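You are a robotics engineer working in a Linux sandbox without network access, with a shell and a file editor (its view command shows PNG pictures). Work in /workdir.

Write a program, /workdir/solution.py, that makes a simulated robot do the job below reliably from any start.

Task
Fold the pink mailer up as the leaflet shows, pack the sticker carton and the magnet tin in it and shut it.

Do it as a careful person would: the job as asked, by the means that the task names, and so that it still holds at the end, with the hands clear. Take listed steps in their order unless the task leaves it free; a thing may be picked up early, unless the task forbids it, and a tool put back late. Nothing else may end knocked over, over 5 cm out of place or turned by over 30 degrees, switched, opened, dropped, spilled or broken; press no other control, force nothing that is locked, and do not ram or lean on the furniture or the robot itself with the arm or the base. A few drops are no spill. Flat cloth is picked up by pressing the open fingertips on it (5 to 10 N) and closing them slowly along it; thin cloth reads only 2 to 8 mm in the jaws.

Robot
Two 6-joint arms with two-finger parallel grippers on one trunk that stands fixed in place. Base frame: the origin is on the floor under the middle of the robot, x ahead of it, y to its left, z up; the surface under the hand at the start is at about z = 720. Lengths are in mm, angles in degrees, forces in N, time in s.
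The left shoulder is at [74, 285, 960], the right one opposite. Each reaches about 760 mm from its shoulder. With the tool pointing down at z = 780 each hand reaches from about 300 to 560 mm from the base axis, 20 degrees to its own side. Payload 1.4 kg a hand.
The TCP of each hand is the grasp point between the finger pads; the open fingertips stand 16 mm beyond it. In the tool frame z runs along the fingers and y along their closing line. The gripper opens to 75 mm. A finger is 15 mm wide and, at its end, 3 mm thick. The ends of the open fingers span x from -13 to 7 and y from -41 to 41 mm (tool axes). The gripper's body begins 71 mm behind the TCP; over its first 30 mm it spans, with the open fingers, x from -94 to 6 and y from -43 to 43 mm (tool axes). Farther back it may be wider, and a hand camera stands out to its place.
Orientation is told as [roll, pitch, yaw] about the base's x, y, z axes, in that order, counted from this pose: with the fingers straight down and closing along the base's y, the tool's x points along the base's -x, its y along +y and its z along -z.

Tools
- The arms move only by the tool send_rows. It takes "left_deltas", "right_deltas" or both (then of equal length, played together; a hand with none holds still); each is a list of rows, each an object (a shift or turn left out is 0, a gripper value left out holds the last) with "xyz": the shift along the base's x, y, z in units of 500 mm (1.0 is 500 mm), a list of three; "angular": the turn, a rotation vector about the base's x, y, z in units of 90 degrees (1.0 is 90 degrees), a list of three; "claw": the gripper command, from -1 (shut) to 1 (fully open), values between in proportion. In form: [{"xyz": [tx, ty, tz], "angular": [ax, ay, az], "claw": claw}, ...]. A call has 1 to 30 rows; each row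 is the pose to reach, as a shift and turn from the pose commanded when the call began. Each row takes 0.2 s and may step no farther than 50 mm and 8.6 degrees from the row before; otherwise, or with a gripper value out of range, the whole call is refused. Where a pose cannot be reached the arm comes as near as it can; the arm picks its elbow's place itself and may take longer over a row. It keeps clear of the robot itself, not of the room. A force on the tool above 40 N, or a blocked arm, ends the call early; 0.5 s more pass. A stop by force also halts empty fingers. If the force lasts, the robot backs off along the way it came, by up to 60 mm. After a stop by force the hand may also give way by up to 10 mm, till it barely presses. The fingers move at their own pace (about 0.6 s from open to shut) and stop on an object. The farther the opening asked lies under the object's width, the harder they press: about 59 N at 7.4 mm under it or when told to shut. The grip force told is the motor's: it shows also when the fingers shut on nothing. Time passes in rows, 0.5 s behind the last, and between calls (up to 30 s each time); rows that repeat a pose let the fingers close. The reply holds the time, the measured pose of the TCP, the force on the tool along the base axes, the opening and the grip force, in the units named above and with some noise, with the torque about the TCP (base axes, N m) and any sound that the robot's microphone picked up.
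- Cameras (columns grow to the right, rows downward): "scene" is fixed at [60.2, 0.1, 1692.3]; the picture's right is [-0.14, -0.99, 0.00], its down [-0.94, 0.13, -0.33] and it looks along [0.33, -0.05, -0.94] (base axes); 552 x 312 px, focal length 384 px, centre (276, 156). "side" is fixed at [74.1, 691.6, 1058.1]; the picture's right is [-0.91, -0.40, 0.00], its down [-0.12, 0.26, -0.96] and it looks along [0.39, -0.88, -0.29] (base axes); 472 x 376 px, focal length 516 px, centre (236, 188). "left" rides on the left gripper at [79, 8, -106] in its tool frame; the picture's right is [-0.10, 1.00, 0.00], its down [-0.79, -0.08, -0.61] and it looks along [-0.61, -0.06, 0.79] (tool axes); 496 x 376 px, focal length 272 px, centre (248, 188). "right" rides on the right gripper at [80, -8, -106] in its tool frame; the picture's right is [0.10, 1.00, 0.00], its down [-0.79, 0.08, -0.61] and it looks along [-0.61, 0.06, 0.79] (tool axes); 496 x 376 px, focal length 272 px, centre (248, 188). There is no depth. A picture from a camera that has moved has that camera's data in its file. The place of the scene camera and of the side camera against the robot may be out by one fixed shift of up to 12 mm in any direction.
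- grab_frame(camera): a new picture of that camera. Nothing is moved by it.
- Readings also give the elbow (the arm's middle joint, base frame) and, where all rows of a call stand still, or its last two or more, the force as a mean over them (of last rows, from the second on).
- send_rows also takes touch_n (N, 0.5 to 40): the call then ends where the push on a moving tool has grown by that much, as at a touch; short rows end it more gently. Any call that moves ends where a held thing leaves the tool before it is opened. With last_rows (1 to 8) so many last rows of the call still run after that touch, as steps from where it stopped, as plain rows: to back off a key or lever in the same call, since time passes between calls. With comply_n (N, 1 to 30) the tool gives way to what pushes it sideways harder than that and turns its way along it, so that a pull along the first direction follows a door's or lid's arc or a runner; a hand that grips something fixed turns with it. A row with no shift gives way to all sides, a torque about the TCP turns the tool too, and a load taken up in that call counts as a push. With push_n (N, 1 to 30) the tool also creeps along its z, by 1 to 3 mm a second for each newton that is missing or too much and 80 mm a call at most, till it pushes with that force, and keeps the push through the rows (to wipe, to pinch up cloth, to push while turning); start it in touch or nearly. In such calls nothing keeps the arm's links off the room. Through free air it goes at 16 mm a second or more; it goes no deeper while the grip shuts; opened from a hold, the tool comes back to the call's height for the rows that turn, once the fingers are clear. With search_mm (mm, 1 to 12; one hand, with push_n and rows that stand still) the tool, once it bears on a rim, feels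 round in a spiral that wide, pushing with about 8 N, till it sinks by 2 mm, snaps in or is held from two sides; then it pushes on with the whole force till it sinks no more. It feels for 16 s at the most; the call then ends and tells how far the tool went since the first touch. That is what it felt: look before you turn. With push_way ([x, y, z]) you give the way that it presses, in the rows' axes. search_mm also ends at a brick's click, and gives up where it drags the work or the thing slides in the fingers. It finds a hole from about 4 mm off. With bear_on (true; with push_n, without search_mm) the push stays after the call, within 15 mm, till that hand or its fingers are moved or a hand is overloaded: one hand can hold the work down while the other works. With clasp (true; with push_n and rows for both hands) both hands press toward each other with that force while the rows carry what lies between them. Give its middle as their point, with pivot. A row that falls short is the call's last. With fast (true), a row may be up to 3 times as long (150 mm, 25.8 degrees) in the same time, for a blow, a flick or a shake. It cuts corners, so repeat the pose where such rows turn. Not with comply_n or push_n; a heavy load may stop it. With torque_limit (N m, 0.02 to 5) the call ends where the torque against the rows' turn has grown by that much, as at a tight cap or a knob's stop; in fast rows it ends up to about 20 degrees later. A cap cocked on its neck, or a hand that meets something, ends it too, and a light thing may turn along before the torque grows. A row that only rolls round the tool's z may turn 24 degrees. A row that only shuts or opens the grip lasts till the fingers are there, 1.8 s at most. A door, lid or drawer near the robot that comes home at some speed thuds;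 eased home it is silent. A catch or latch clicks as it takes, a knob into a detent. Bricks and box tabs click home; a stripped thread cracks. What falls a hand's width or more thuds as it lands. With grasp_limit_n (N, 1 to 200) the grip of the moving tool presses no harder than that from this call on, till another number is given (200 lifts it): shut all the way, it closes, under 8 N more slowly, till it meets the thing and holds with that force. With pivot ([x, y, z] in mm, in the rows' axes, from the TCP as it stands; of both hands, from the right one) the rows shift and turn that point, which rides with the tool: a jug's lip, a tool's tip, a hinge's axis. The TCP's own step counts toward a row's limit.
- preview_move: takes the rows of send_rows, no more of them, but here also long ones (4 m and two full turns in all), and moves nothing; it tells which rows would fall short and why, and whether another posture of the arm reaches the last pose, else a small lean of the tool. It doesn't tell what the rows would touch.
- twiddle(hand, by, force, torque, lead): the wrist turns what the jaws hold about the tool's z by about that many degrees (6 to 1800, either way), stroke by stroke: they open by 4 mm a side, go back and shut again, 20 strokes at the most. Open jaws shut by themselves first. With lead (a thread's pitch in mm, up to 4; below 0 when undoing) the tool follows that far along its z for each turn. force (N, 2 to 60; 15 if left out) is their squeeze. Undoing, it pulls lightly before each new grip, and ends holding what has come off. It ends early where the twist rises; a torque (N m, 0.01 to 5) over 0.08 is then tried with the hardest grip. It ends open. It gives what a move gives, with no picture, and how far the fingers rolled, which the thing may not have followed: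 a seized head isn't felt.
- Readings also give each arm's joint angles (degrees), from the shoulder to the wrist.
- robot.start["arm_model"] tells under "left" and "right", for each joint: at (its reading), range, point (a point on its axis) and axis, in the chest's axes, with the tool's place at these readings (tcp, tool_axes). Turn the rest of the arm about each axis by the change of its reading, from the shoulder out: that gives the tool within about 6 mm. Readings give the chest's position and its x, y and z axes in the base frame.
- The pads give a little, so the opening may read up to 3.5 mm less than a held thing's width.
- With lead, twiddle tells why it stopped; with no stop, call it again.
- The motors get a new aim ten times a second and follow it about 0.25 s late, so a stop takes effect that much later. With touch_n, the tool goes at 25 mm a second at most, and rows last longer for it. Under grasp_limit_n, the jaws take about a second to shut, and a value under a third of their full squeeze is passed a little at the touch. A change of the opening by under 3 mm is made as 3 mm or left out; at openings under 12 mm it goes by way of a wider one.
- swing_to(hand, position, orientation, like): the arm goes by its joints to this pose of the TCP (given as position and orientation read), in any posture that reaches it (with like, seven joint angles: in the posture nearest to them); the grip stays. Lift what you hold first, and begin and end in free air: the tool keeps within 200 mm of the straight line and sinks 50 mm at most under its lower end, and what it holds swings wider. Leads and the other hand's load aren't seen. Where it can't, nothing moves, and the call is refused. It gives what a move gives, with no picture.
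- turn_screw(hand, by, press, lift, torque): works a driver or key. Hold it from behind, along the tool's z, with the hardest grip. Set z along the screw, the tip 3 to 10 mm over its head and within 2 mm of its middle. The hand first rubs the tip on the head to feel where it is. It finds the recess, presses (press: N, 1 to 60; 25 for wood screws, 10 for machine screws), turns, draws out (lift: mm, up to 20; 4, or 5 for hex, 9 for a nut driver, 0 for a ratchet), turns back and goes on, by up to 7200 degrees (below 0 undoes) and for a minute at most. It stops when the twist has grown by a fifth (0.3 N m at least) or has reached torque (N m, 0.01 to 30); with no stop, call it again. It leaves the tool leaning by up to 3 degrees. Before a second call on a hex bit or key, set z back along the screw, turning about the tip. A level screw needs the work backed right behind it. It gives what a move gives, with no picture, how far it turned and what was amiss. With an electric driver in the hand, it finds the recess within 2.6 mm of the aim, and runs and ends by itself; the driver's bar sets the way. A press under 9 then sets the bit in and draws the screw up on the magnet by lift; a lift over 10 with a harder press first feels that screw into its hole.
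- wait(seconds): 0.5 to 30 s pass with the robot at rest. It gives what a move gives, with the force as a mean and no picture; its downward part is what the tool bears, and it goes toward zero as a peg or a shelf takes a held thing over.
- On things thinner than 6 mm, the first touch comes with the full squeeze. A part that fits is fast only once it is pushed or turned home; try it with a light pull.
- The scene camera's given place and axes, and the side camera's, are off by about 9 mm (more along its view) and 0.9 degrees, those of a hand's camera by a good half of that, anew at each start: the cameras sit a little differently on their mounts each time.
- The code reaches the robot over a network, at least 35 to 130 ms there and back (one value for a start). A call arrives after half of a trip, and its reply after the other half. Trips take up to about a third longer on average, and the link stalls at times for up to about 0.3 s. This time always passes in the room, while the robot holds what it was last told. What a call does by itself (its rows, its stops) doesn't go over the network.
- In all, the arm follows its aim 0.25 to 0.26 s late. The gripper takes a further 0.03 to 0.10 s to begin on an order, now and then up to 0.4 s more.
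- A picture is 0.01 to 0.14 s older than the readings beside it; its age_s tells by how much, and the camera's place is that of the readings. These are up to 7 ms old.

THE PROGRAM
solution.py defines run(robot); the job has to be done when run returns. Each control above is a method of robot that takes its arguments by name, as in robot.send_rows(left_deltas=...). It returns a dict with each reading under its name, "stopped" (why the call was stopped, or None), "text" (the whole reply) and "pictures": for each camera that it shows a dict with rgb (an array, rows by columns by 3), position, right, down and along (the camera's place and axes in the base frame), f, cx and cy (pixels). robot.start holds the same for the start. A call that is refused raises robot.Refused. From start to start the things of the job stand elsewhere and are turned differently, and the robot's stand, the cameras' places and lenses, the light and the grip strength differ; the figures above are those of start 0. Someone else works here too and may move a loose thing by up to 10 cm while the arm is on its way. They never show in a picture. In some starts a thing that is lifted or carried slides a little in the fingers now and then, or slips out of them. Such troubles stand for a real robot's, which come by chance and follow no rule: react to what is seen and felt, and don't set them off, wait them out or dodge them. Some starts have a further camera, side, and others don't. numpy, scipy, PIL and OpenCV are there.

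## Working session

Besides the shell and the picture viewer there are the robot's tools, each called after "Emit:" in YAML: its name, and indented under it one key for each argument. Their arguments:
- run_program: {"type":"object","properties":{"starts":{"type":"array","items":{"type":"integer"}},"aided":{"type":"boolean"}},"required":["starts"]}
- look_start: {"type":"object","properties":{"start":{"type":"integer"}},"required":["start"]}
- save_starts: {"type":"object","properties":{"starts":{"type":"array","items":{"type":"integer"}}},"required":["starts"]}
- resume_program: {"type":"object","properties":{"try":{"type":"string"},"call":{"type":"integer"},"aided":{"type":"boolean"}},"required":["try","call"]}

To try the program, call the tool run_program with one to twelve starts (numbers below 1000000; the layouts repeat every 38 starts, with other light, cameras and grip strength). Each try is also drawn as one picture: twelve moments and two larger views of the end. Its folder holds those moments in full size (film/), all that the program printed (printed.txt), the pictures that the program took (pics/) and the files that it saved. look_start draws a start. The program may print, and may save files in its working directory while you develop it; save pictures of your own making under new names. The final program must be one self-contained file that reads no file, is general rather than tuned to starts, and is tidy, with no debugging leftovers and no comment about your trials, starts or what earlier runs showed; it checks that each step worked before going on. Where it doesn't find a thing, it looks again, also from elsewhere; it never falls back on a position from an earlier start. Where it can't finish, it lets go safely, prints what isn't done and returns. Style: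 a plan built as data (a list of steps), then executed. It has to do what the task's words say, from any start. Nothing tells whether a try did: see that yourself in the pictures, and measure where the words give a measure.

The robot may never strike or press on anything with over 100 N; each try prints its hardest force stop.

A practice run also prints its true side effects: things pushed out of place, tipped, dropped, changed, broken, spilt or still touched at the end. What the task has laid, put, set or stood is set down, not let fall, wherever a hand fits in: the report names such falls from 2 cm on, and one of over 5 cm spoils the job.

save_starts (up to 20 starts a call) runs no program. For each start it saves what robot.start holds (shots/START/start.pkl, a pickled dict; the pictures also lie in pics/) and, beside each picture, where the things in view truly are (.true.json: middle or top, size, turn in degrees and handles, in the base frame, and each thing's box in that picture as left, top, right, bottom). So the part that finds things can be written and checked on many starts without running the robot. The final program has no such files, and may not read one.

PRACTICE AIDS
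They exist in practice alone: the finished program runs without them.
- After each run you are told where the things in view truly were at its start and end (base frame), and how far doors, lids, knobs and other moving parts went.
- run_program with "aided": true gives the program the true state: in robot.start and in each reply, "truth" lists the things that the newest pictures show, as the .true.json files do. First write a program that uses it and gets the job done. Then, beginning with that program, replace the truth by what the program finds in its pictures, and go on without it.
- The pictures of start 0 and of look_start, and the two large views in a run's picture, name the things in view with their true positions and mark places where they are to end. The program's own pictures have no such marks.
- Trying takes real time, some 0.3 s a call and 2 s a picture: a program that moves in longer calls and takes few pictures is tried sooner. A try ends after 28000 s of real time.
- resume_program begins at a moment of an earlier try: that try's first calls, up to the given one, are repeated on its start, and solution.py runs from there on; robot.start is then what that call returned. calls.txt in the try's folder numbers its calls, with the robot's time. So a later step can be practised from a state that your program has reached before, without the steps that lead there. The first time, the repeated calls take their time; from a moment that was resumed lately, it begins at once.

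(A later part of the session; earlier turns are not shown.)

```bash
cd /workdir && cat src/10_geometry.py src/20_vision.py
```

```text
import re
from collections import namedtuple

import cv2
import numpy as np
from scipy.optimize import least_squares
from scipy.spatial.distance import cdist
from scipy.spatial.transform import Rotation

# ---------------------------------------------------------------- frames

TABLE_Z = 720.0
UP = np.array([0.0, 0.0, 1.0])
TOOL_DOWN = np.diag([-1.0, 1.0, -1.0])
HANDS = ("left", "right")


def unit(v):
    v = np.asarray(v, float)
    return v / np.linalg.norm(v)


def turn(axis, degrees):
    return cv2.Rodrigues(unit(axis) * np.radians(degrees))[0]


def frame(rotation=None, position=(0, 0, 0)):
    result = np.eye(4)
    if rotation is not None:
        result[:3, :3] = rotation
    result[:3, 3] = position
    return result


def inverse(f):
    return frame(f[:3, :3].T, -f[:3, :3].T @ f[:3, 3])


def apply(f, points):
    return np.asarray(points, float) @ f[:3, :3].T + f[:3, 3]


def twist(x):
    """The frame given by a rotation vector in degrees and a shift."""
    return frame(cv2.Rodrigues(np.radians(np.asarray(x[:3], float)))[0], x[3:6])


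def turn_about(point, axis, degrees):
    rotation = turn(axis, degrees)
    return frame(rotation, point - rotation @ np.asarray(point, float))


def on_table(x, y, yaw):
    return frame(turn(UP, yaw), (x, y, TABLE_Z))


def yaw_of(f):
    return np.degrees(np.arctan2(f[1, 0], f[0, 0]))


def wrap(degrees):
    return (degrees + 180.0) % 360.0 - 180.0


# ---------------------------------------------------------------- the mailer
# The mailer's frame lies on the table under the middle of its floor, with x
# along its long side and y toward the lid. Outlines are those of the flat blank.

CARD = 2.6
FLOOR_X, FLOOR_Y, WALL = 93.1, 56.5, 59.2
EAR_X, EAR_END = 89.9, 142.2
TOP_X, INNER_X, INNER_END = 152.3, 159.2, 217.0
LID_Y, TUCK_Y, TUCK_END = 115.7, 225.3, 278.0
WING_X, WING_END = 82.0, 131.7
SLOT_X, SLOT_Y = (84.3, 88.7), (18.0, 42.0)


def mirrored(points, sx=1, sy=1):
    return [(sx * x, sy * y) for x, y in points]


def both_halves(points):
    return points + mirrored(points, sx=-1)[::-1]


def mailer_panels():
    """name: (parent, a point of the hinge, the way from the hinge into the panel, outline)."""
    notch = [(10 * np.sin(a), -LID_Y + 10 * np.cos(a)) for a in np.radians([90, 68, 45, 22, 1])]
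    corner = [(58.5 + 19 * np.cos(a), TUCK_END - 19 + 19 * np.sin(a)) for a in np.radians([0, 22, 45, 68, 90])]
    panels = {
        "floor": (None, None, None, both_halves([(FLOOR_X, -FLOOR_Y), (FLOOR_X, FLOOR_Y)])),
        "front": ("floor", (0, -FLOOR_Y), (0, -1), both_halves([(EAR_X, -FLOOR_Y), (EAR_X, -LID_Y)] + notch)),
        "back": ("floor", (0, FLOOR_Y), (0, 1), both_halves([(EAR_X, FLOOR_Y), (EAR_X, LID_Y)])),
        "lid": ("back", (0, LID_Y), (0, 1), both_halves([(WING_X, LID_Y), (WING_X, TUCK_Y)])),
        "tuck": ("lid", (0, TUCK_Y), (0, 1), both_halves([(77.5, TUCK_Y)] + corner)),
    }
    ear = [(EAR_X, 59.8), (138.5, 60.6), (EAR_END, 64.5), (EAR_END, 97.8), (117.3, 111.8), (EAR_X, 113.8)]
    wing = [(WING_X, 117.8), (94, 120.7), (104, 127.2), (113.8, 136.6), (123.7, 151), (WING_END, 164),
            (WING_END, 200.8), (WING_X, 218.3)]
    for s, side in ((-1, "left"), (1, "right")):
        def strip(x0, y0, x1, y1):
            return mirrored([(x0, -y0), (x1, -y1), (x1, y1), (x0, y0)], s)
        panels[side + " outer"] = ("floor", (s * FLOOR_X, 0), (s, 0), strip(FLOOR_X, 58, TOP_X, 58))
        panels[side + " top"] = (side + " outer", (s * TOP_X, 0), (s, 0), strip(TOP_X, 54.8, INNER_X, 54.6))
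        panels[side + " inner"] = (side + " top", (s * INNER_X, 0), (s, 0), strip(INNER_X, 54.6, INNER_END, 51.8))
        panels[side + " front ear"] = ("front", (s * EAR_X, 0), (s, 0), mirrored(ear, s, -1))
        panels[side + " back ear"] = ("back", (s * EAR_X, 0), (s, 0), mirrored(ear, s))
        panels[side + " wing"] = ("lid", (s * WING_X, 0), (s, 0), mirrored(wing, s))
    return panels


PANELS = mailer_panels()
SLOTS = [mirrored([(SLOT_X[0], SLOT_Y[0]), (SLOT_X[1], SLOT_Y[0]), (SLOT_X[1], SLOT_Y[1]), (SLOT_X[0], SLOT_Y[1])],
                  sx, sy) for sx in (-1, 1) for sy in (-1, 1)]


NAMES = list(PANELS)


class Mailer:
    """Where the mailer lies and how far each crease is folded, named by the panel beyond it."""

    def __init__(self, place, angles=None):
        self.place = place
        self.angles = dict.fromkeys(NAMES[1:], 0.0) | (angles or {})

    def but(self, angles=None, place=None):
        return Mailer(self.place if place is None else place, self.angles | (angles or {}))

    def frames(self):
        """For each panel, the frame that takes it from the flat blank to where it is."""
        frames = {"floor": self.place}
        for name, angle in self.angles.items():
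            parent, hinge, way, _ = PANELS[name]
            frames[name] = frames[parent] @ turn_about((*hinge, CARD / 2), (way[1], -way[0], 0), angle)
        return frames

    def outlines(self):
        return [apply(f, [(x, y, CARD / 2) for x, y in PANELS[name][3]]) for name, f in self.frames().items()]

# ---------------------------------------------------------------- pictures

MAP_SCALE, MAP_ORIGIN = 4.0, np.array([-240.0, -140.0])


def panel_map():
    """A picture of the flat blank that holds each panel's number, from 1."""
    numbers = np.zeros((int(440 * MAP_SCALE), int(480 * MAP_SCALE)), np.uint8)
    outlines = [(n, panel[3]) for n, panel in enumerate(PANELS.values(), 1)] + [(0, slot) for slot in SLOTS]
    for number, outline in outlines:
        cv2.fillPoly(numbers, [np.round((outline - MAP_ORIGIN) * MAP_SCALE).astype(np.int32)], number)
    return numbers


PANEL_MAP = panel_map()


def panel_at(xy):
    cells = np.round((xy - MAP_ORIGIN) * MAP_SCALE)
    cells = np.clip(np.nan_to_num(cells), 0, np.array(PANEL_MAP.shape[::-1]) - 1).astype(int)
    return PANEL_MAP[cells[..., 1], cells[..., 0]]


def rim_points(spacing=4.0):
    """Points on the panels' outlines: panel index, place, outward normal, and whether the card is cut there."""
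    rows = []
    for index, outline in [(n, panel[3]) for n, panel in enumerate(PANELS.values())] + [(0, slot) for slot in SLOTS]:
        corners = np.array(outline, float)
        for a, b in zip(corners, np.roll(corners, -1, 0)):
            count = int(round(np.linalg.norm(b - a) / spacing))
            for point in a + (b - a) * (np.arange(count)[:, None] + 0.5) / max(count, 1):
                for normal in (unit([a[1] - b[1], b[0] - a[0]]) * sign for sign in (1, -1)):
                    if panel_at(point - 0.8 * normal) == index + 1 != panel_at(point + 0.8 * normal):
                        rows.append((index, *point, 0, *normal, 0, panel_at(point + 0.8 * normal) == 0))
    rows = np.array(rows)
    return rows[:, 0].astype(int), rows[:, 1:4], rows[:, 4:7], rows[:, 7] > 0


RIM_PANEL, RIM_POINT, RIM_NORMAL, RIM_CUT = rim_points()


class Picture:
    """A picture with its camera, whose frame has x to the right, y down and z along the view."""

    def __init__(self, shot, level=None):
        self.rgb = np.asarray(shot["rgb"], np.float32)
        axes = np.column_stack([shot["right"], shot["down"], shot["along"]])
        self.camera = frame(Rotation.from_matrix(axes).as_matrix(), shot["position"])
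        self.focal, self.centre = shot["f"], np.array([shot["cx"], shot["cy"]]) - 0.5
        self.pink = self.rgb @ np.float32([1, -2, 1])
        self.soft = cv2.GaussianBlur(self.rgb, (0, 0), 1)
        self.pinkness = self.soft @ np.float32([1, -2, 1]) / (self.soft.sum(2) + 60)
        self.level = np.percentile(self.pinkness, 98.5) - 0.055 if level is None else level
        self.free = np.ones(self.pink.shape, np.float32)
        self.slack = (0.15, 0.7)

    @property
    def eye(self):
        return self.camera[:3, 3]

    def project(self, points, camera=None):
        local = apply(inverse(self.camera if camera is None else camera), points)
        return self.centre + self.focal * local[..., :2] / np.maximum(local[..., 2:], 1.0)

    def ray(self, pixel, camera=None):
        offset = (np.asarray(pixel, float) - self.centre) / self.focal
        rotation = (self.camera if camera is None else camera)[:3, :3]
        return np.concatenate([offset, np.ones_like(offset[..., :1])], -1) @ rotation.T

    def on_level(self, pixel, z):
        return to_level(self.eye, self.ray(pixel), z)

    def evidence(self):
        """1 where the mailer shows, -1 where the table or the room's floor does, 0 elsewhere."""
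        pink = self.pinkness > self.level
        tinted = self.soft @ np.float32([1, 0, -1]) > 0.07 * self.soft.sum(2)
        return self.free * (pink.astype(np.float32) - (tinted & ~pink))

    def covered(self, outlines):
        mask = np.zeros(self.pink.shape, np.uint8)
        for outline in outlines:
            cv2.fillPoly(mask, [np.clip(self.project(outline) * 8, -3e4, 3e4).astype(np.int32)], 1, shift=3)
        return mask


def to_level(eye, rays, z):
    return eye + rays * (z - eye[2]) / np.minimum(rays[..., 2:], -1e-3)


def sample(image, pixels):
    pixels = np.clip(pixels, -50, 5000).astype(np.float32)
    if pixels.ndim == 2:
        return sample(image, pixels[:, None])[:, 0]
    return cv2.remap(image, pixels[..., 0], pixels[..., 1], cv2.INTER_LINEAR, borderValue=0)


def from_above(picture, image, middle, cells, cell, z=TABLE_Z):
    """An image redrawn as a map of a level, with x along its rows and so many cells to each side of a middle."""
    x, y = np.meshgrid(*[middle[k] + np.arange(-cells, cells + 1) * cell for k in (0, 1)])
    return sample(image, picture.project(np.stack([x, y, np.full_like(x, z)], -1)))


def search_mailer(picture, mailer, reach, turns, cell=4.0):
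    """The mailer at the place within a reach, and the turn, that fits a picture best."""
    half, spare = int(330 / cell), int(reach / cell)
    middle = mailer.place[:3, 3]
    evidence = from_above(picture, picture.evidence(), middle, half + spare, cell, TABLE_Z + CARD / 2)
    best = (-np.inf, None)
    for yaw in yaw_of(mailer.place) + np.asarray(turns):
        shape = np.zeros((2 * half + 1,) * 2, np.float32)
        for outline in mailer.but(place=on_table(*middle[:2], yaw)).outlines():
            shadow = to_level(picture.eye, outline - picture.eye, TABLE_Z + CARD / 2) - middle
            cv2.fillPoly(shape, [np.clip(8 * (shadow[:, :2] / cell + half), -3e4, 3e4).astype(np.int32)], 1, shift=3)
        pattern = 1.5 * shape - 0.5 * cv2.dilate(shape, np.ones((9, 9)))
        _, score, _, corner = cv2.minMaxLoc(cv2.matchTemplate(evidence, pattern, cv2.TM_CCORR))
        if score > best[0]:
            best = (score, on_table(*(middle[:2] + (np.array(corner) - spare) * cell), yaw))
    return mailer.but(place=best[1])


def scan_creases(pictures, mailer, choices):
    """The mailer with the best of some choices of angles, by how it covers what is pink."""
    evidences = [picture.evidence() for picture in pictures]

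    def score(angles):
        outlines = mailer.but(angles).outlines()
        return sum(cv2.sumElems(evidence * picture.covered(outlines))[0] for picture, evidence in zip(pictures, evidences))

    return mailer.but(max(choices, key=score))


def find_steps(picture, pixels, normals, radius):
    """Along each normal, how far off the pink ends and how sharply (0 where it can't be seen)."""
    if not len(pixels):
        return np.zeros(0), np.zeros(0)
    steps = np.arange(-radius - 2.5, radius + 3, 0.5)
    lines = pixels[:, None] + steps[None, :, None] * normals[:, None]
    profile = sample(picture.pink, lines)
    along = normals[:, None, ::-1] * [1, -1]
    profile = (profile + sample(picture.pink, lines + along) + sample(picture.pink, lines - along)) / 3
    kernel = np.float32([[0.5, 1, 1, 0.7, 0, -0.7, -1, -1, -0.5]]) / 3.2
    drop = cv2.filter2D(profile, -1, kernel)
    drop[cv2.erode(sample(picture.free, lines), np.ones((1, 9))) < 0.99] = 0
    weighted = drop * (1 - 0.3 * (steps / (radius + 2.5)) ** 2)
    peak = np.argmax(weighted[:, 4:-4], 1) + 4
    a, b, c = (drop[np.arange(len(peak)), peak + k] for k in (-1, 0, 1))
    offset = steps[peak] + 0.25 * np.clip((a - c) / np.minimum(a - 2 * b + c, -1e-3), -2, 2)
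    return offset, np.where((b >= a) & (b >= c) & (a > 0) & (c > 0), b, 0)


def nearest_card(frames, eye, rays):
    """How many ray lengths from an eye each ray first meets the mailer."""
    nearest = np.full(len(rays), np.inf)
    for number, f in enumerate(frames, 1):
        origin, ways = apply(inverse(f), eye), rays @ f[:3, :3]
        lengths = (CARD * (origin[2] > 0) - origin[2]) / np.where(np.abs(ways[:, 2]) < 1e-9, 1e-9, ways[:, 2])
        hit = (lengths > 0) & (panel_at(origin[:2] + lengths[:, None] * ways[:, :2]) == number)
        nearest = np.where(hit, np.minimum(nearest, lengths), nearest)
    return nearest


def placed(frames, panels, points):
    return np.einsum("nij,nj->ni", frames[panels, :3, :3], points) + frames[panels, :3, 3]


def visible_rim(picture, camera, frames):
    """The rim points at which a picture should show the end of the pink: panel, point, pixel, outward normal."""
    eye = camera[:3, 3]
    upper = np.array([apply(inverse(f), eye)[2] > 0 for f in frames])[RIM_PANEL]
    points = RIM_POINT + np.outer(upper, CARD * UP)
    spots = placed(frames, RIM_PANEL, points)
    pixels = picture.project(spots, camera)

    def moved(step):
        return picture.project(placed(frames, RIM_PANEL, points + step), camera) - pixels

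    normals = moved(np.cross(UP, RIM_NORMAL))[:, ::-1] * [1, -1]
    normals /= np.linalg.norm(normals, axis=1, keepdims=True) + 1e-9
    breadth = (moved(-20 * RIM_NORMAL) * normals).sum(1)
    normals *= -np.sign(breadth)[:, None]
    cut_shows = RIM_CUT & ((moved(np.outer(1 - 2 * upper, CARD * UP)) * normals).sum(1) > 1.3)
    clear = np.isinf(nearest_card(frames, eye, picture.ray(pixels + 2.5 * normals, camera)))
    seen = nearest_card(frames, eye, spots - eye) > 1 - 4 / np.linalg.norm(spots - eye, axis=1)
    keep = seen & (clear | cut_shows) & (np.abs(breadth) > 3) & (sample(picture.free, pixels) > 0.99)
    keep &= (spots - eye) @ camera[:3, 2] > 30
    return RIM_PANEL[keep], points[keep], pixels[keep], normals[keep]


class Fit:
    """The mailer fitted to the pink's edges in some pictures, from a guess and how far that may be off."""

    def __init__(self, pictures, guess, slack=(8.0, 3.0), loose=None, radii=(8, 6, 4, 3, 2)):
        self.pictures, self.guess, self.loose = pictures, guess, loose or {}
        self.spread = np.concatenate([(slack[0], slack[0], slack[1]), list(self.loose.values())]
                                     + [np.repeat(picture.slack, 3) for picture in pictures])
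        x = np.zeros(len(self.spread))
        for radius in radii:
            self.match(x, radius)
            result = least_squares(self.misfit, x, loss="cauchy", f_scale=max(0.7, radius / 4), max_nfev=5)
            x = result.x
        self.mailer, self.cameras = self.state(x)
        self.doubt = dict(zip(["x", "y", "yaw", *self.loose],
                              2 * self.spread * np.sqrt(np.diag(np.linalg.pinv(result.jac.T @ result.jac)))))
        fitting = np.concatenate([mark[0] for mark in self.marks])[np.abs(result.fun[:-len(x)]) < 1.2]
        self.found = np.bincount(fitting, minlength=len(NAMES))

    def state(self, x):
        values = x * self.spread
        angles = {name: self.guess.angles[name] + value for name, value in zip(self.loose, values[3:])}
        twists = values[3 + len(self.loose):].reshape(-1, 6)
        return (self.guess.but(angles, self.guess.place @ twist([0, 0, values[2], *values[:2], 0])),
                [picture.camera @ twist(t) for picture, t in zip(self.pictures, twists)])

    def match(self, x, radius):
        mailer, cameras = self.state(x)
        frames = np.array(list(mailer.frames().values()))
        self.marks, self.expected = [], np.zeros(len(NAMES), int)
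        for picture, camera in zip(self.pictures, cameras):
            panels, points, pixels, normals = visible_rim(picture, camera, frames)
            self.expected += np.bincount(panels, minlength=len(NAMES))
            offset, strength = find_steps(picture, pixels, normals, radius)
            good = strength > max(6.0, 0.25 * np.percentile(np.append(strength, 0), 95))
            self.marks.append((panels[good], points[good], (pixels + offset[:, None] * normals)[good], normals[good]))

    def misfit(self, x):
        mailer, cameras = self.state(x)
        frames = np.array(list(mailer.frames().values()))
        errors = [((picture.project(placed(frames, panels, points), camera) - pixels) * normals).sum(1)
                  for picture, camera, (panels, points, pixels, normals) in zip(self.pictures, cameras, self.marks)]
        return np.concatenate(errors + [0.5 * x])

    def share(self, names=NAMES):
        """How much of the edges that should show of some panels was found."""
        indices = [NAMES.index(name) for name in names]
        return self.found[indices].sum() / (self.expected[indices].sum() + 3)


# A finger's sections, from its tip back: tool z, least and most tool x, thickness.
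FINGER = np.array([(16, -5, 6.5, 2.5), (-4, -22, 6.5, 5), (-24, -38, 6.5, 12), (-40, -56, 6.5, 20), (-60, -92, 6.5, 28)])
GRIPPER_BODY = np.array([(x, y, z) for x in (-94, 7) for y in (-65, 65) for z in (-60, -72)], float)


def finger_section(section, side, width):
    z, x0, x1, thick = section
    return [(x, side * (width / 2 + y), z) for x in (x0, x1) for y in (0, thick)]


def hide_gripper(picture, tool, width, margin):
    """Marks the part of a picture that a gripper covers as not free."""
    parts = [GRIPPER_BODY] + [np.array(finger_section(a, side, width) + finger_section(b, side, width))
                              for a, b in zip(FINGER, FINGER[1:]) for side in (-1, 1)]
    covered = np.zeros(picture.free.shape, np.uint8)
    for part in parts:
        corners = np.clip(picture.project(apply(tool, part)), -2000, 2000)
        cv2.fillConvexPoly(covered, cv2.convexHull(corners.astype(np.int32)), 1)
    picture.free[cv2.dilate(covered, np.ones((2 * margin + 1,) * 2)) > 0] = 0


def hide_balls(picture, balls):
    ring = np.column_stack([np.cos(np.arange(12) * np.pi / 6), np.sin(np.arange(12) * np.pi / 6)])
    outlines = []
    for ball in balls:
        if (ball[:3] - picture.eye) @ picture.camera[:3, 2] > 1.5 * ball[3]:
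            across = np.linalg.svd((ball[:3] - picture.eye)[None])[2][1:]
            outlines.append(ball[:3] + (ball[3] + 3) * ring @ across)
    picture.free[picture.covered(outlines) > 0] = 0


FINGERTIP_MARK = np.array([5.3, 39.7, 16.0])


def find_fingertips(picture, tool):
    """The pixels of the two open fingers' foremost points, or None."""
    grey = cv2.GaussianBlur(picture.rgb.max(2), (0, 0), 0.7)
    found = []
    for side in (-1, 1):
        u, v = np.round(picture.project(apply(tool, FINGERTIP_MARK * [1, side, 1]))).astype(int)
        patch = cv2.resize(grey[v - 35:v + 60, u - 45:u + 45], None, fx=4, fy=4, interpolation=cv2.INTER_LINEAR)
        dark, light = np.percentile(patch[-60:], 15), np.percentile(patch[:120], 30)
        _, labels, stats, _ = cv2.connectedComponentsWithStats((patch < (dark + light) / 2).astype(np.uint8))
        if light < 1.6 * dark or len(stats) < 2:
            return None
        rows, columns = np.nonzero(labels == 1 + np.argmax(stats[1:, cv2.CC_STAT_AREA]))
        top = rows < rows.min() + 8
        if rows.min() < 8 or np.ptp(columns[top]) > 45:
            return None
        found.append(np.array([u - 45 + columns[top].mean() / 4 - 0.375, v - 35 + rows.min() / 4 - 0.5]))
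    return np.array(found)
```

```bash
cd /workdir && cat src/30_arms.py
```

```text
# ---------------------------------------------------------------- the arms

JOINT_RANGE = np.array([[-148, 173], [-88, 118], [20, 175], [-88, 88], [2, 178], [-118, 118]], float)
JOINT_STIFFNESS = np.array([80, 80, 80, 10, 10, 10]) * 1000.0
JOINT_FRICTION = np.array([4, 5, 4, 1, 0.7, 0.5])
UPPER_ARM, FOREARM, FOREARM_RISE, WRIST = 264.0, 245.0, 60.0, 74.0
WRIST_TO_TCP = np.array([44.0, 0.0, 166.3])
TIP = np.array([0.5, 0.0, 16.0])
FULL_WIDTH = 75.0


class Trouble(Exception):
    """A step that could not be done."""


def spin(axis, degrees):
    """A turn about one of the three coordinate axes."""
    c, s = np.cos(np.radians(degrees)), np.sin(np.radians(degrees))
    i, j = (axis + 1) % 3, (axis + 2) % 3
    rotation = np.eye(3)
    rotation[i, i], rotation[i, j], rotation[j, i], rotation[j, j] = c, -s, s, c
    return rotation


def arm_links(side, q):
    """The frames of turret, upper arm, forearm, wrist, hand and tool; side is 1 on the left and -1 on the right."""
    steps = (((60, 300 * side, 960), 2, -side * q[0]), ((20, 0, 0), 1, q[1]), ((0, 0, UPPER_ARM), 1, q[2]),
             ((-FOREARM_RISE, 0, FOREARM), 1, q[3]), ((0, 0, WRIST), 0, side * (90 - q[4])))
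    links = [np.eye(4)]
    for shift, axis, angle in steps:
        links.append(links[-1] @ frame(spin(axis, angle), shift))
    roll = spin(2, -side * q[5])
    return links[1:] + [links[-1] @ frame(roll, roll @ WRIST_TO_TCP)]


def arm_joints(side, tool):
    """The joint angles that put the tool there, or None beyond the arm's length."""
    x, z = tool[:3, 0], tool[:3, 2]
    wrist = apply(tool, -WRIST_TO_TCP) - (60, 300 * side, 960)
    heading = np.arctan2(wrist[1], wrist[0])
    out, across = np.array([np.cos(heading), np.sin(heading), 0]), np.array([-np.sin(heading), np.cos(heading), 0])
    pitch = np.arctan2(z @ out, z[2]) % (2 * np.pi)
    inward = np.cos(pitch) * out - np.sin(pitch) * UP
    roll = np.arctan2(np.cross(z, inward) @ x, inward @ x)
    r, h = wrist @ out - WRIST * np.sin(pitch) - 20, wrist[2] - WRIST * np.cos(pitch)
    a, b, d = UPPER_ARM, np.hypot(FOREARM, FOREARM_RISE), np.hypot(r, h)
    if not 60 < d < a + b:
        return None
    shoulder = np.arctan2(r, h) - np.arccos((a * a + d * d - b * b) / (2 * a * d))
    elbow = np.pi - np.arccos((a * a + b * b - d * d) / (2 * a * b)) + np.arctan2(FOREARM_RISE, FOREARM)
    return np.degrees([-side * heading, shoulder, elbow, pitch - shoulder - elbow,
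                       np.pi / 2 + side * np.arcsin(np.clip(z @ across, -1, 1)), -side * roll])


HAND_BALLS = np.array([(-70, 18, -92, 27), (-70, -18, -92, 27), (-18, 18, -92, 27), (-18, -18, -92, 27), (-44, 0, -122, 44),
                       (-44, 0, -166, 50), (86, 0, -116, 28), (35, 0, -105, 16)], float)
FINGER_BALLS = np.array([(0, 2, 8, 8), (-8, 3, -10, 15), (-20, 8, -34, 20), (-12, 12, -58, 19), (-42, 12, -52, 19),
                        (-72, 12, -62, 19)], float)


def arm_balls(side, q, width):
    """The arm as balls: middle and radius."""
    links = arm_links(side, q)
    hand = np.vstack([HAND_BALLS] + [(FINGER_BALLS + (0, width / 2, 0, 0)) * (1, s, 1, 1) for s in (-1, 1)])
    joints = [links[1][:3, 3], links[2][:3, 3], apply(links[2], (-60, 0, 50)), links[3][:3, 3], links[4][:3, 3]]
    limbs = [(*(a + (b - a) * k / n), radius) for a, b, radius, n in zip(joints, joints[1:], (50, 50, 40, 48), (7, 2, 6, 2))
             for k in range(n)]
    return np.vstack([np.column_stack([apply(links[-1], hand[:, :3]), hand[:, 3]]), limbs])


def tool_at(tip, pointing, camera_side):
    """The tool's frame with the middle of the fingertips at a point."""
    z = unit(pointing)
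    x = unit(camera_side - z * np.dot(camera_side, z))
    rotation = np.column_stack([x, np.cross(z, x), z])
    return frame(rotation, tip - rotation @ TIP)


def shifted(f, shift):
    return frame(f[:3, :3], f[:3, 3] + shift)


def between(a, b, share):
    rotation = cv2.Rodrigues(cv2.Rodrigues(b[:3, :3] @ a[:3, :3].T)[0] * share)[0] @ a[:3, :3]
    return frame(rotation, a[:3, 3] + share * (b[:3, 3] - a[:3, 3]))


def apart(a, b):
    """The distance and the angle between two frames."""
    cosine = (np.trace(b[:3, :3] @ a[:3, :3].T) - 1) / 2
    return np.linalg.norm(b[:3, 3] - a[:3, 3]), np.degrees(np.arccos(np.clip(cosine, -1, 1)))


class Arm:
    """One arm: what it reads, what it was told, and how the truth differs from both."""

    def __init__(self, name, start):
        self.name, self.side = name, 1 if name == "left" else -1
        self.offsets, self.shift = np.zeros(6), np.zeros(3)
        self.read(start)
        self.command, self.opening = self.reading, FULL_WIDTH
        self.mount = inverse(self.reading) @ Picture(start["pictures"][name]).camera

    def read(self, reply):
        rotation = Rotation.from_euler("xyz", reply[self.name + "_orientation"], degrees=True).as_matrix()
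        self.reading = frame(rotation @ TOOL_DOWN, reply[self.name + "_position"])
        self.width = reply[self.name + "_width"]
        self.force = np.array(reply[self.name + "_ft_force"])

    def at_joints(self, q):
        return shifted(arm_links(self.side, q + self.offsets)[-1], self.shift)

    def as_true(self, tool):
        q = arm_joints(self.side, tool)
        return tool if q is None else self.at_joints(q)

    def joints_for(self, pose):
        q = arm_joints(self.side, shifted(pose, -self.shift))
        return None if q is None else q - self.offsets

    @property
    def pose(self):
        return self.as_true(self.reading)

    @property
    def aim(self):
        return self.as_true(self.command)

    @property
    def tip(self):
        return apply(self.pose, TIP)

    def balls(self, pose=None, width=None):
        q = self.joints_for(self.pose if pose is None else pose)
        return arm_balls(self.side, q + self.offsets, self.width if width is None else width) + (*self.shift, 0)

    def levers(self, q):
        tip = apply(self.at_joints(q), TIP)
        return np.array([apply(self.at_joints(q + 0.01 * step), TIP) - tip for step in np.eye(6)]) / np.radians(0.01)

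    def pressing(self, pose, force):
        """The aim at which the soft arm, held at a pose, presses with a force at its fingertips."""
        q = self.joints_for(pose)
        if q is None:
            raise Trouble(f"the {self.name} hand cannot reach")
        return self.at_joints(q + np.degrees(self.levers(q) @ force / JOINT_STIFFNESS))

    def push(self):
        """The force with which the fingertips press, told by how far the joints lag."""
        q = self.joints_for(self.pose)
        torques = np.radians(self.joints_for(self.aim) - q) * JOINT_STIFFNESS
        return np.linalg.lstsq(self.levers(q) / JOINT_FRICTION[:, None], torques / JOINT_FRICTION, rcond=None)[0]

    def margin(self, pose):
        """How many degrees the joints stay inside their ranges at a true pose."""
        q = self.joints_for(pose)
        return -90.0 if q is None else min((q - JOINT_RANGE[:, 0]).min(), (JOINT_RANGE[:, 1] - q).min())


class Rig:
    """Moves the hands along true poses and takes pictures with true camera places."""

    def __init__(self, robot):
        self.robot = robot
        self.arms = {name: Arm(name, robot.start) for name in HANDS}
        self.scene_fix, self.levels = np.eye(4), {}

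    def take(self, reply):
        for arm in self.arms.values():
            arm.read(reply)
        return reply

    def move(self, paths, step=40.0, swing=8.0, hold=0, carrying=False, **options):
        """Plays {hand: [pose or (pose, opening), ...]} together. Tells why it stopped early, or None."""
        legs = max(len(path) for path in paths.values())
        now = {name: (self.arms[name].aim, self.arms[name].opening) for name in paths}
        rows = {name: [] for name in paths}
        for leg in range(legs):
            goals = {name: path[min(leg, len(path) - 1)] for name, path in paths.items()}
            goals = {name: goal if isinstance(goal, tuple) else (goal, now[name][1]) for name, goal in goals.items()}
            gaps = np.array([apart(now[name][0], goals[name][0]) for name in paths])
            count = max(1, int(np.ceil((gaps / (step, swing)).max() - 1e-3)))
            for name in paths:
                (a, open_a), (b, open_b) = now[name], goals[name]
                rows[name] += [(between(a, b, share), open_a + share * (open_b - open_a))
                               for share in np.arange(1, count + 1) / count]
            now = goals
        for name in paths:
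            rows[name] += rows[name][-1:] * hold
            if min(self.arms[name].margin(pose) for pose, _ in rows[name]) < -3:
                raise Trouble(f"the {name} hand cannot reach")
        for first in range(0, len(rows[name]), 30):
            stopped = self.send({name: rows[name][first:first + 30] for name in paths}, options)
            if stopped and "left the tool" in stopped and not carrying:
                done = first + int(re.search(r"row (\d+)", stopped + " row 1")[1]) - 1
                return self.move({name: rows[name][done:] for name in paths}, step, swing, **options)
            if stopped:
                return stopped
        return None

    def travel(self, hand, poses, opening):
        """Takes a hand through some poses by its joints, and lets it come to rest."""
        arm = self.arms[hand]
        path, joints = [], [arm.joints_for(pose) for pose in [arm.aim] + poses]
        for a, b in zip(joints, joints[1:]):
            fine = [arm.at_joints(a + share * (b - a)) for share in np.linspace(0, 1, 9)]
            count = int(8 * max((np.array(apart(p, q)) / (45, 8)).max() for p, q in zip(fine, fine[1:]))) + 1
            path += [(arm.at_joints(a + (k + 1) / count * (b - a)), opening) for k in range(count)]
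        return self.move({hand: path}, step=48, swing=8.4, hold=1)

    def send(self, rows, options):
        deltas, ends = {}, {}
        for name, poses in rows.items():
            arm = self.arms[name]
            deltas[name + "_deltas"] = []
            for pose, opening in poses:
                goal = arm_links(arm.side, arm.joints_for(pose))[-1]
                swing = Rotation.from_matrix(goal[:3, :3] @ arm.command[:3, :3].T).as_rotvec(degrees=True)
                deltas[name + "_deltas"].append({"xyz": ((goal[:3, 3] - arm.command[:3, 3]) / 500).tolist(),
                                                 "angular": (swing / 90).tolist(),
                                                 "claw": float(np.clip(2 * opening / FULL_WIDTH - 1, -1, 1))})
            ends[name] = (goal, opening)
        reply = self.take(self.robot.send_rows(**deltas, **options))
        for name, (goal, opening) in ends.items():
            arm = self.arms[name]
            arm.command, arm.opening = goal, opening
            if reply["stopped"] or f"{name} hand out of reach" in reply["text"]:
                self.aim_anew(arm, reply)
        return reply["stopped"]

    def aim_anew(self, arm, reply):
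        """After a call that ended early, tells the arm to stay where it reads, so that its command is known again."""
        arm.command, arm.opening = arm.reading, arm.width
        try:
            self.take(self.robot.swing_to(hand=arm.name, position=reply[arm.name + "_position"],
                                          orientation=reply[arm.name + "_orientation"],
                                          like=reply[arm.name + "_joint angles"]))
        except self.robot.Refused as e:
            print("refused", e)

    def settle(self, goals, within=0.8, tries=3):
        """Trims the commands of hands in free air till they truly stand at their goals."""
        for _ in range(tries):
            errors = {name: goal[:3, 3] - self.arms[name].pose[:3, 3] for name, goal in goals.items()}
            errors = {name: error for name, error in errors.items() if np.linalg.norm(error) > within}
            if not errors:
                break
            self.move({name: [frame(goals[name][:3, :3], self.arms[name].aim[:3, 3] + error)]
                       for name, error in errors.items()})

    def look(self, name):
        picture = Picture(self.robot.grab_frame(camera=name)["pictures"][name], self.levels.get(name))
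        if name in self.arms:
            picture.camera = self.arms[name].pose @ self.arms[name].mount
            hide_gripper(picture, self.arms[name].pose, self.arms[name].width, 6)
        else:
            picture.camera, picture.slack = self.scene_fix @ picture.camera, (0.05, 1.0)
        for arm in self.arms.values():
            if arm.name != name:
                hide_balls(picture, arm.balls())
        return picture
```

```bash
cd /workdir && cat src/40_calibrate.py src/50_job.py src/60_folding.py
```

```text
# ---------------------------------------------------------------- calibration

BLANK_MIDDLE = np.array([0.0, 60.0, CARD])
PARKED = {"left": tool_at(np.array([290.0, 380.0, 930.0]), -UP, (-1, 0, 0)),
          "right": tool_at(np.array([290.0, -380.0, 930.0]), -UP, (-1, 0, 0))}


def viewpoints(arm, target):
    """Poses of different lean and roll from which the hand's camera looks at a point."""
    heading = np.degrees(np.arctan2(target[1] - 300 * arm.side, target[0] - 60))
    poses = []
    for lean, sway, roll in ((10, 0, 0), (5, 20, 55), (25, 20, -10), (25, -20, 10), (5, -20, -55)):
        for extra in range(0, 40, 5):
            rotation = spin(2, heading) @ spin(1, -lean - extra) @ spin(0, sway) @ TOOL_DOWN @ spin(2, roll)
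            camera = target - rotation @ unit([-0.33, 0, 0.94]) * (270 + extra)
            pose = frame(rotation, camera - rotation @ arm.mount[:3, 3])
            if arm.margin(pose) > 10 and pose[0, 3] > 240:
                poses.append(pose)
                break
    return poses


def fit_arms(rig, views, tips, place):
    """Fits joint offsets, camera mounts and the blank's place to outline and fingertip sightings."""
    mounts = {name: arm.mount for name, arm in rig.arms.items()}
    spread = np.array([0.35, 0.35, 0.4, 2.5, 2.5, 2.5, 0.35, 0.35, 0.35, 4, 4, 4, 4, 4, 2.5])
    marks = FINGERTIP_MARK * [[1, -1, 1], [1, 1, 1]]

    def adopt(x):
        for k, (name, arm) in enumerate(rig.arms.items()):
            part = x[15 * k:15 * k + 15] * spread
            arm.offsets, arm.mount, arm.shift = part[:6], mounts[name] @ twist(part[6:12]), np.zeros(3)
            usual = shifted(PARKED[name], (30, -180 * arm.side, 0))
            arm.shift = part[12:] - (arm.as_true(usual) - usual)[:3, 3]
        return place @ twist([0, 0, x[30], x[31], x[32], 0])

    def misfit(x):
        blank = adopt(x)
        errors = [x[:30]]
        for name, reading, picture, points, pixels in views:
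            camera = rig.arms[name].as_true(reading) @ rig.arms[name].mount
            errors.append((picture.project(apply(blank, points), camera) - pixels).ravel() / 1.5)
        for name, (picture, pixels) in tips.items():
            errors.append((picture.project(marks, rig.arms[name].mount) - pixels).ravel() / 0.5)
        return np.concatenate(errors)

    result = least_squares(misfit, least_squares(misfit, np.zeros(33)).x, loss="soft_l1")
    return adopt(result.x), float(np.sqrt(np.mean(result.fun ** 2)))


def sight_blank(picture, guess):
    """The camera's place from which the flat blank looks as in a picture, or None; it may be some degrees off."""
    picture.slack = (4.0, 20.0)
    rough = search_mailer(picture, guess, 70, np.arange(-9, 10, 3))
    fits = []
    for start, radii in ((rough, (16, 12, 8, 5, 3, 2)), (rough, (28, 20, 12, 8, 5, 3, 2)), (guess, (28, 20, 12, 8, 5, 3, 2))):
        fits.append(Fit([picture], start, (8.0, 3.0), radii=radii))
        if fits[-1].share() > 0.6:
            break
    fit = max(fits, key=Fit.share)
    return fit if fit.share() > 0.5 and fit.found.sum() > 75 else None


def pink_level(fit):
    """The pinkness halfway between the fitted blank and what lies round it."""
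    picture = fit.pictures[0]
    picture.camera = fit.cameras[0]
    inside = picture.covered(fit.mailer.outlines())
    around = cv2.dilate(inside, np.ones((25, 25))) - inside
    return np.mean([np.median(picture.pinkness[mask * picture.free > 0]) for mask in (inside, around)])


def calibrate(rig, guess):
    """Looks at the flat blank from several sides with each hand, and so learns the arms and the cameras."""
    views, tips = [], {}
    for name, arm in rig.arms.items():
        sightings = []
        for pose in viewpoints(arm, apply(guess.place, BLANK_MIDDLE)):
            rig.travel(name, [pose], FULL_WIDTH)
            picture = rig.look(name)
            hide_gripper(picture, arm.pose, arm.width, 18)
            sightings.append(find_fingertips(picture, arm.pose))
            fit = sight_blank(picture, guess)
            if fit is not None:
                points = fit.marks[0][1][np.linspace(0, len(fit.marks[0][1]) - 1, 12).astype(int)]
                views.append((name, arm.reading, picture, points,
                              picture.project(apply(fit.mailer.place, points), fit.cameras[0])))
                rig.levels[name] = pink_level(fit)
        sightings = [pixels for pixels in sightings if pixels is not None]
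        if sum(view[0] == name for view in views) < 3 or not sightings:
            raise Trouble(f"the {name} camera does not make out the blank")
        tips[name] = (picture, np.median(sightings, 0))
        rig.travel(name, [PARKED[name]], FULL_WIDTH)
    place, misfit = fit_arms(rig, views, tips, guess.place)
    print("calibrated", len(views), round(misfit, 2))
    picture = rig.look("scene")
    picture.slack, told = (0.9, 10.0), picture.camera
    fit = Fit([picture], Mailer(place), (0.1, 0.03), radii=(12, 8, 5, 3, 2))
    rig.scene_fix = fit.cameras[0] @ inverse(told) @ rig.scene_fix
    rig.levels["scene"] = pink_level(fit)
    print("scene", fit.share(), rig.levels)
    return Mailer(place)

# ---------------------------------------------------------------- keeping track and keeping clear

BEAM_X, BEAM_TOP = 160.0, 875.0
CARD_GRID = np.array([(x, y, CARD / 2) for x in np.arange(-216, 217, 12.0) for y in np.arange(-114, 280, 12.0)])
CARD_PANEL = np.concatenate([panel_at(CARD_GRID[:, :2]).astype(int) - 1, RIM_PANEL[::3]])
CARD_GRID = np.vstack([CARD_GRID, RIM_POINT[::3] + CARD / 2 * UP])[CARD_PANEL >= 0]
CARD_PANEL = CARD_PANEL[CARD_PANEL >= 0]


def card_points(mailer):
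    return placed(np.array(list(mailer.frames().values())), CARD_PANEL, CARD_GRID)


def gap(balls, others):
    return (cdist(balls[:, :3], others[:, :3]) - balls[:, 3:] - others[:, 3]).min()


def beam_gap(balls):
    hand = balls[:len(HAND_BALLS) + 2 * len(FINGER_BALLS)]
    return (np.hypot(np.maximum(hand[:, 0] - BEAM_X, 0), np.maximum(hand[:, 2] - BEAM_TOP, 0)) - hand[:, 3]).min()


def other(hand):
    return HANDS[1 - HANDS.index(hand)]


class Job:
    """The robot and what it knows of the things on the table."""

    def __init__(self, robot):
        self.rig = Rig(robot)
        self.arms = self.rig.arms
        self.mailer = None

    def obstacles(self):
        if self.mailer is None:
            return np.zeros((1, 4))
        return np.pad(card_points(self.mailer), ((0, 0), (0, 1)), constant_values=3)

    def room(self, hand, pose, width, obstacles):
        balls = self.arms[hand].balls(pose, width)
        return min(gap(balls, obstacles), beam_gap(balls) + 10, (balls[:, 2] - balls[:, 3]).min() - TABLE_Z)

    def route(self, hand, goal, width):
        """The shortest of some ways by the joints to a pose that keeps clear of everything."""
        arm = self.arms[hand]
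        obstacles = np.vstack([self.obstacles(), self.arms[other(hand)].balls()])
        start, width = arm.aim, max(width, arm.opening)
        needed = min(20, self.room(hand, start, width, obstacles) - 2, self.room(hand, goal, width, obstacles) - 2)

        def ways_out(pose):
            shifts = [(0, 0, 70), (0, 0, 150), (-30, 0, 220), -80 * pose[:3, 2], (0, 110 * arm.side, 60), (-60, 60 * arm.side, 60)]
            return [[]] + [[via] for via in (shifted(pose, shift) for shift in shifts) if arm.margin(via) > 0]

        def length(poses):
            return sum(np.linalg.norm(b[:3, 3] - a[:3, 3]) + 20 for a, b in zip([start] + poses, poses))

        routes = [first + middle + last + [goal] for first in ways_out(start) for last in ways_out(goal)
                  for middle in ([], [shifted(PARKED[hand], (0, 0, 60))])]
        best = (-np.inf, None)
        for poses in sorted(routes, key=length):
            joints = [arm.joints_for(pose) for pose in [start] + poses]
            least = np.inf
            for q in (a + share * (b - a) for a, b in zip(joints, joints[1:]) for share in np.arange(1, 13) / 12):
                least = min(least, self.room(hand, arm.at_joints(q), width, obstacles))
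                if least < best[0]:
                    break
            if least >= needed:
                return poses
            if least > best[0]:
                best = (least, poses)
        print("tight route", hand, best[0], needed)
        return best[1]

    def go(self, hand, pose, width=None):
        """Takes a hand through free air to a pose."""
        arm = self.arms[hand]
        width = arm.opening if width is None else width
        if arm.margin(pose) < -3:
            raise Trouble(f"the {hand} hand cannot reach")
        if np.any(np.array(apart(arm.aim, pose)) > 0.5) or width != arm.opening:
            if self.rig.travel(hand, self.route(hand, pose, width), width):
                raise Trouble(f"the {hand} hand met something on its way")

    def watch(self, hand, target=None):
        """Takes a hand to where its camera looks at the mailer from its own side."""
        arm = self.arms[hand]
        target = apply(self.mailer.place, (0, 15, 40)) if target is None else target
        obstacles = np.vstack([self.obstacles(), self.arms[other(hand)].balls()])
        for distance in range(340, 560, 25):
            for ahead in (0.15, 0.4, -0.1, 0.7):
                pose = tool_at(target, (ahead, -0.75 * arm.side, -1), np.array([-1.0, 0.3 * arm.side, 0]))
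                eye = target - distance * pose[:3, :3] @ unit([-0.35, 0, 0.94])
                pose = shifted(pose, eye - apply(pose, arm.mount[:3, 3]))
                if arm.margin(pose) > 5 and self.room(hand, pose, FULL_WIDTH, obstacles) > 45:
                    return self.go(hand, pose)
        return self.go(hand, PARKED[hand])

    def track(self, cameras=("scene", "left", "right"), choices=None, loose=None):
        """Looks at the mailer, and takes over its place and the best of some choices of angles."""
        for hand in HANDS:
            if hand in cameras:
                self.watch(hand)
        pictures = [self.rig.look(name) for name in cameras]
        loose = {name: 3.0 for name, angle in self.mailer.angles.items() if angle} | (loose or {})
        fits = []
        for reach, turns in ((0, None), (40, np.arange(-15, 16, 3)), (140, np.arange(-60, 61, 4))):
            guess = search_mailer(pictures[0], self.mailer, reach, turns) if reach else self.mailer
            for group in choices or []:
                guess = scan_creases(pictures, guess, group)
            fits.append(Fit(pictures, guess, loose=loose))
            if fits[-1].share() > 0.7:
                break
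        fit = max(fits, key=Fit.share)
        self.mailer = fit.mailer
        return fit

# ---------------------------------------------------------------- strokes
# Strokes are told in the mailer's frame, mirrored so that x points to one chosen end of it. An attitude is how far
# the wrist leans toward that end and toward the front, and how far the camera is turned from the front to that end.

Key = namedtuple("Key", "tip attitude width force", defaults=(0.0, (0.0, 0.0, 0.0)))
END = {"left": -1, "right": 1}
OUT, BACK = np.array([1.0, 0.0, 0.0]), np.array([0.0, 1.0, 0.0])


def ray(way, angle, length=1.0, toward=UP):
    """A way turned toward another, square to it, by an angle."""
    return length * (np.cos(np.radians(angle)) * way + np.sin(np.radians(angle)) * toward)


class Hand:
    """One hand at work on the mailer as it lies now."""

    def __init__(self, job, name, end=None):
        self.job, self.rig, self.name, self.arm = job, job.rig, name, job.arms[name]
        self.mirror = np.array([end or END[name], 1, 1])

    def pose(self, key, place=None):
        lean, pitch, roll = np.radians(key.attitude)
        return (self.job.mailer.place if place is None else place) @ tool_at(
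            self.mirror * key.tip, self.mirror * (-np.tan(lean), np.tan(pitch), -1),
            self.mirror * (np.sin(roll), -np.cos(roll), 0))

    @property
    def tip(self):
        return self.mirror * apply(inverse(self.job.mailer.place), self.arm.tip)

    def stroke(self, keys, step=10.0, **options):
        axes = self.job.mailer.place[:3, :3] * self.mirror
        path = [(self.arm.pressing(self.pose(key), axes @ key.force), key.width) for key in keys]
        if self.rig.move({self.name: path}, step=step, **options):
            raise Trouble(f"the {self.name} hand was stopped")

    def reach(self, key, back=45.0):
        """Comes to a pose in free air along the fingers."""
        pose = self.pose(key)
        self.job.go(self.name, shifted(pose, -back * pose[:3, 2]), key.width)
        self.stroke([key], 15)
        self.rig.settle({self.name: pose}, 1.5)

    def set_down(self, tip, attitude, force, width=0.0):
        """Sets the fingertips down and keeps them pressed there."""
        self.reach(Key(tip + 10 * UP, attitude, width), 40)
        self.stroke([Key(tip - 3 * UP, attitude, width), Key(tip, attitude, width, -force * UP)], 6)

    def withdraw(self, back=70.0, width=None):
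        """Stops pressing and draws the fingers straight back."""
        pose, width = self.arm.pose, self.arm.opening if width is None else width
        self.rig.move({self.name: [(pose, width), (shifted(pose, -back * pose[:3, 2]), width)]}, step=15)

    def peel(self, crease, way, length, attitude):
        """Lifts a flat flap: the shut fingers slide on the table against its edge, and carry that up by friction."""
        self.set_down(crease + (length + 11) * way, attitude, 5)
        forces = (-3 * way - 5 * UP, -6 * way - 5 * UP, -5 * way)
        keys = [Key(crease + (length + 2.5) * way, attitude, 0, force) for force in forces]
        keys += [Key(crease + ray(way, a, length + 2.5), attitude, 0, ray(way, a, -4.5) + ray(way, a + 90, 0.7))
                 for a in (5, 10, 18, 28)]
        self.stroke(keys, 6)


# ---------------------------------------------------------------- folding

def lay_over(hand, crease, way, attitude, start):
    """Pushes a raised wall over till it lies nearly flat on the floor, so that it springs back to upright."""
    def key(angle, radius, force=0.0):
        return Key(crease + ray(way, angle, radius), attitude, 0, ray(way, angle + 90, force))

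    arc = ((20, 50, 1.5), (40, 48, 2.5), (60, 45, 3), (90, 45, 4), (115, 45, 5), (132, 45, 6.5), (145, 45, 12), (155, 45, 17),
           (165, 45, 21))
    hand.stroke([key(*point) for point in arc if point[0] >= start], 8, hold=2)
    hand.stroke([key(angle, 45) for angle in (155, 140, 120, 100, 80, 60)] + [key(35, 75)], 9)


def raise_front(job, holder, worker):
    crease, way = np.array([25, -FLOOR_Y, 0]), -BACK
    holder.set_down(np.array([25, 22, CARD]), (0, -28, 90), 28)
    worker.peel(crease, way, WALL, (0, 8, 90))
    worker.stroke([Key(crease + ray(way, 42, 55), (0, 32, 90), 0, ray(way, 42, -2) + ray(way, 132, 2))], 8)
    lay_over(worker, crease, way, (0, 38, 90), 60)
    worker.withdraw()
    holder.withdraw()


def raise_back(job, holder, worker):
    crease, way, attitude = np.array([25, FLOOR_Y, 0]), BACK, (0, -45, 90)
    holder.set_down(np.array([25, -14, CARD]), (0, 18, 90), 28)
    worker.peel(np.array([25, TUCK_Y, 0]), way, TUCK_END - TUCK_Y, (0, -8, 90))
    lid_over = ((200, 14, 0.5), (190, 30, 0.8), (180, 52, 1), (160, 58, 1.3), (110, 63, 2), (70, 66, 3))
    worker.stroke([Key(crease + ray(way, angle, radius), attitude, 0, ray(way, angle + 90, force) - ray(way, angle, 0.6 * force))
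                   for radius, angle, force in lid_over], 12)
    worker.stroke([Key(crease + out * way + up * UP, attitude) for out, up in ((60, 60), (100, 50), (85, 10))], 15)
    worker.stroke([Key(crease + out * way + CARD / 2 * UP, attitude) for out in (72, 48)], 7)
    lay_over(worker, crease, way, attitude, 20)
    worker.stroke([Key(crease + out * way + 25 * UP, attitude) for out in (110, 200)], 20)
    holder.withdraw(90)


def hold_floor(holder):
    holder.set_down(np.array([42, -12, CARD]), (0, 18, 0), 25, 30)


def fold_ear(job, hand, wall):
    """Pushes an ear round, low down so that its wall is not tilted, till it lies nearly against the wall."""
    name, away = f"{hand.name} {wall} ear", BACK if wall == "back" else -BACK
    hinge = EAR_X * OUT + FLOOR_Y * away + ray(away, job.mailer.angles[wall], 14)

    def key(angle, force=0.0, off=7.0, radius=38.0):
        attitudes = ((50, 0, 0), (50, 30, -25), (32, 40, 25)) if wall == "back" else ((45, 25, -10), (45, 10, -20), (45, 10, -20))
        attitude = [np.interp(angle, (0, 90, 160), column) for column in zip(*attitudes)]
        push = ray(OUT, angle + 90, 1, -away)
        return Key(hinge + ray(OUT, angle, radius, -away) - off * push, attitude, 0, force * push)

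    splay = (EAR_END - EAR_X) * np.sin(np.radians(max(0, -job.mailer.angles[name])))
    hand.reach(key(0, off=splay + (22 if wall == "back" else 38), radius=27))
    hand.stroke([key(0, 0.5, 15, 30)] + [key(angle, 0.5 + angle / 100) for angle in range(16, 161, 16)])
    hand.stroke([key(angle) for angle in (140, 120, 100, 80, 60)] + [key(55, off=35)], 15)
    job.mailer = job.mailer.but({name: 85.0})


def cup(outer, roll, width=None, lean=None, force=(0, 0, 0), sink=0.0):
    """The key with one fingertip on the side's inner wall and the other behind its outer wall, or at a width and lean."""
    inner = FLOOR_X * OUT + ray(OUT, outer, WALL) + ray(OUT, outer + roll / 2, INNER_X - TOP_X) + ray(OUT, outer + roll, 34)
    inner += ray(OUT, outer + roll - 90, CARD / 2) + (CARD / 2 - sink) * UP
    if width is None:
        across = (FLOOR_X + CARD / 2) * OUT + ray(OUT, outer, 27) - inner
        width, lean = np.linalg.norm(across), np.degrees(np.arctan2(-across[2], across[0]))
    return Key(inner + ray(OUT, -lean, width / 2), (lean, 10, 0), width, force)
```

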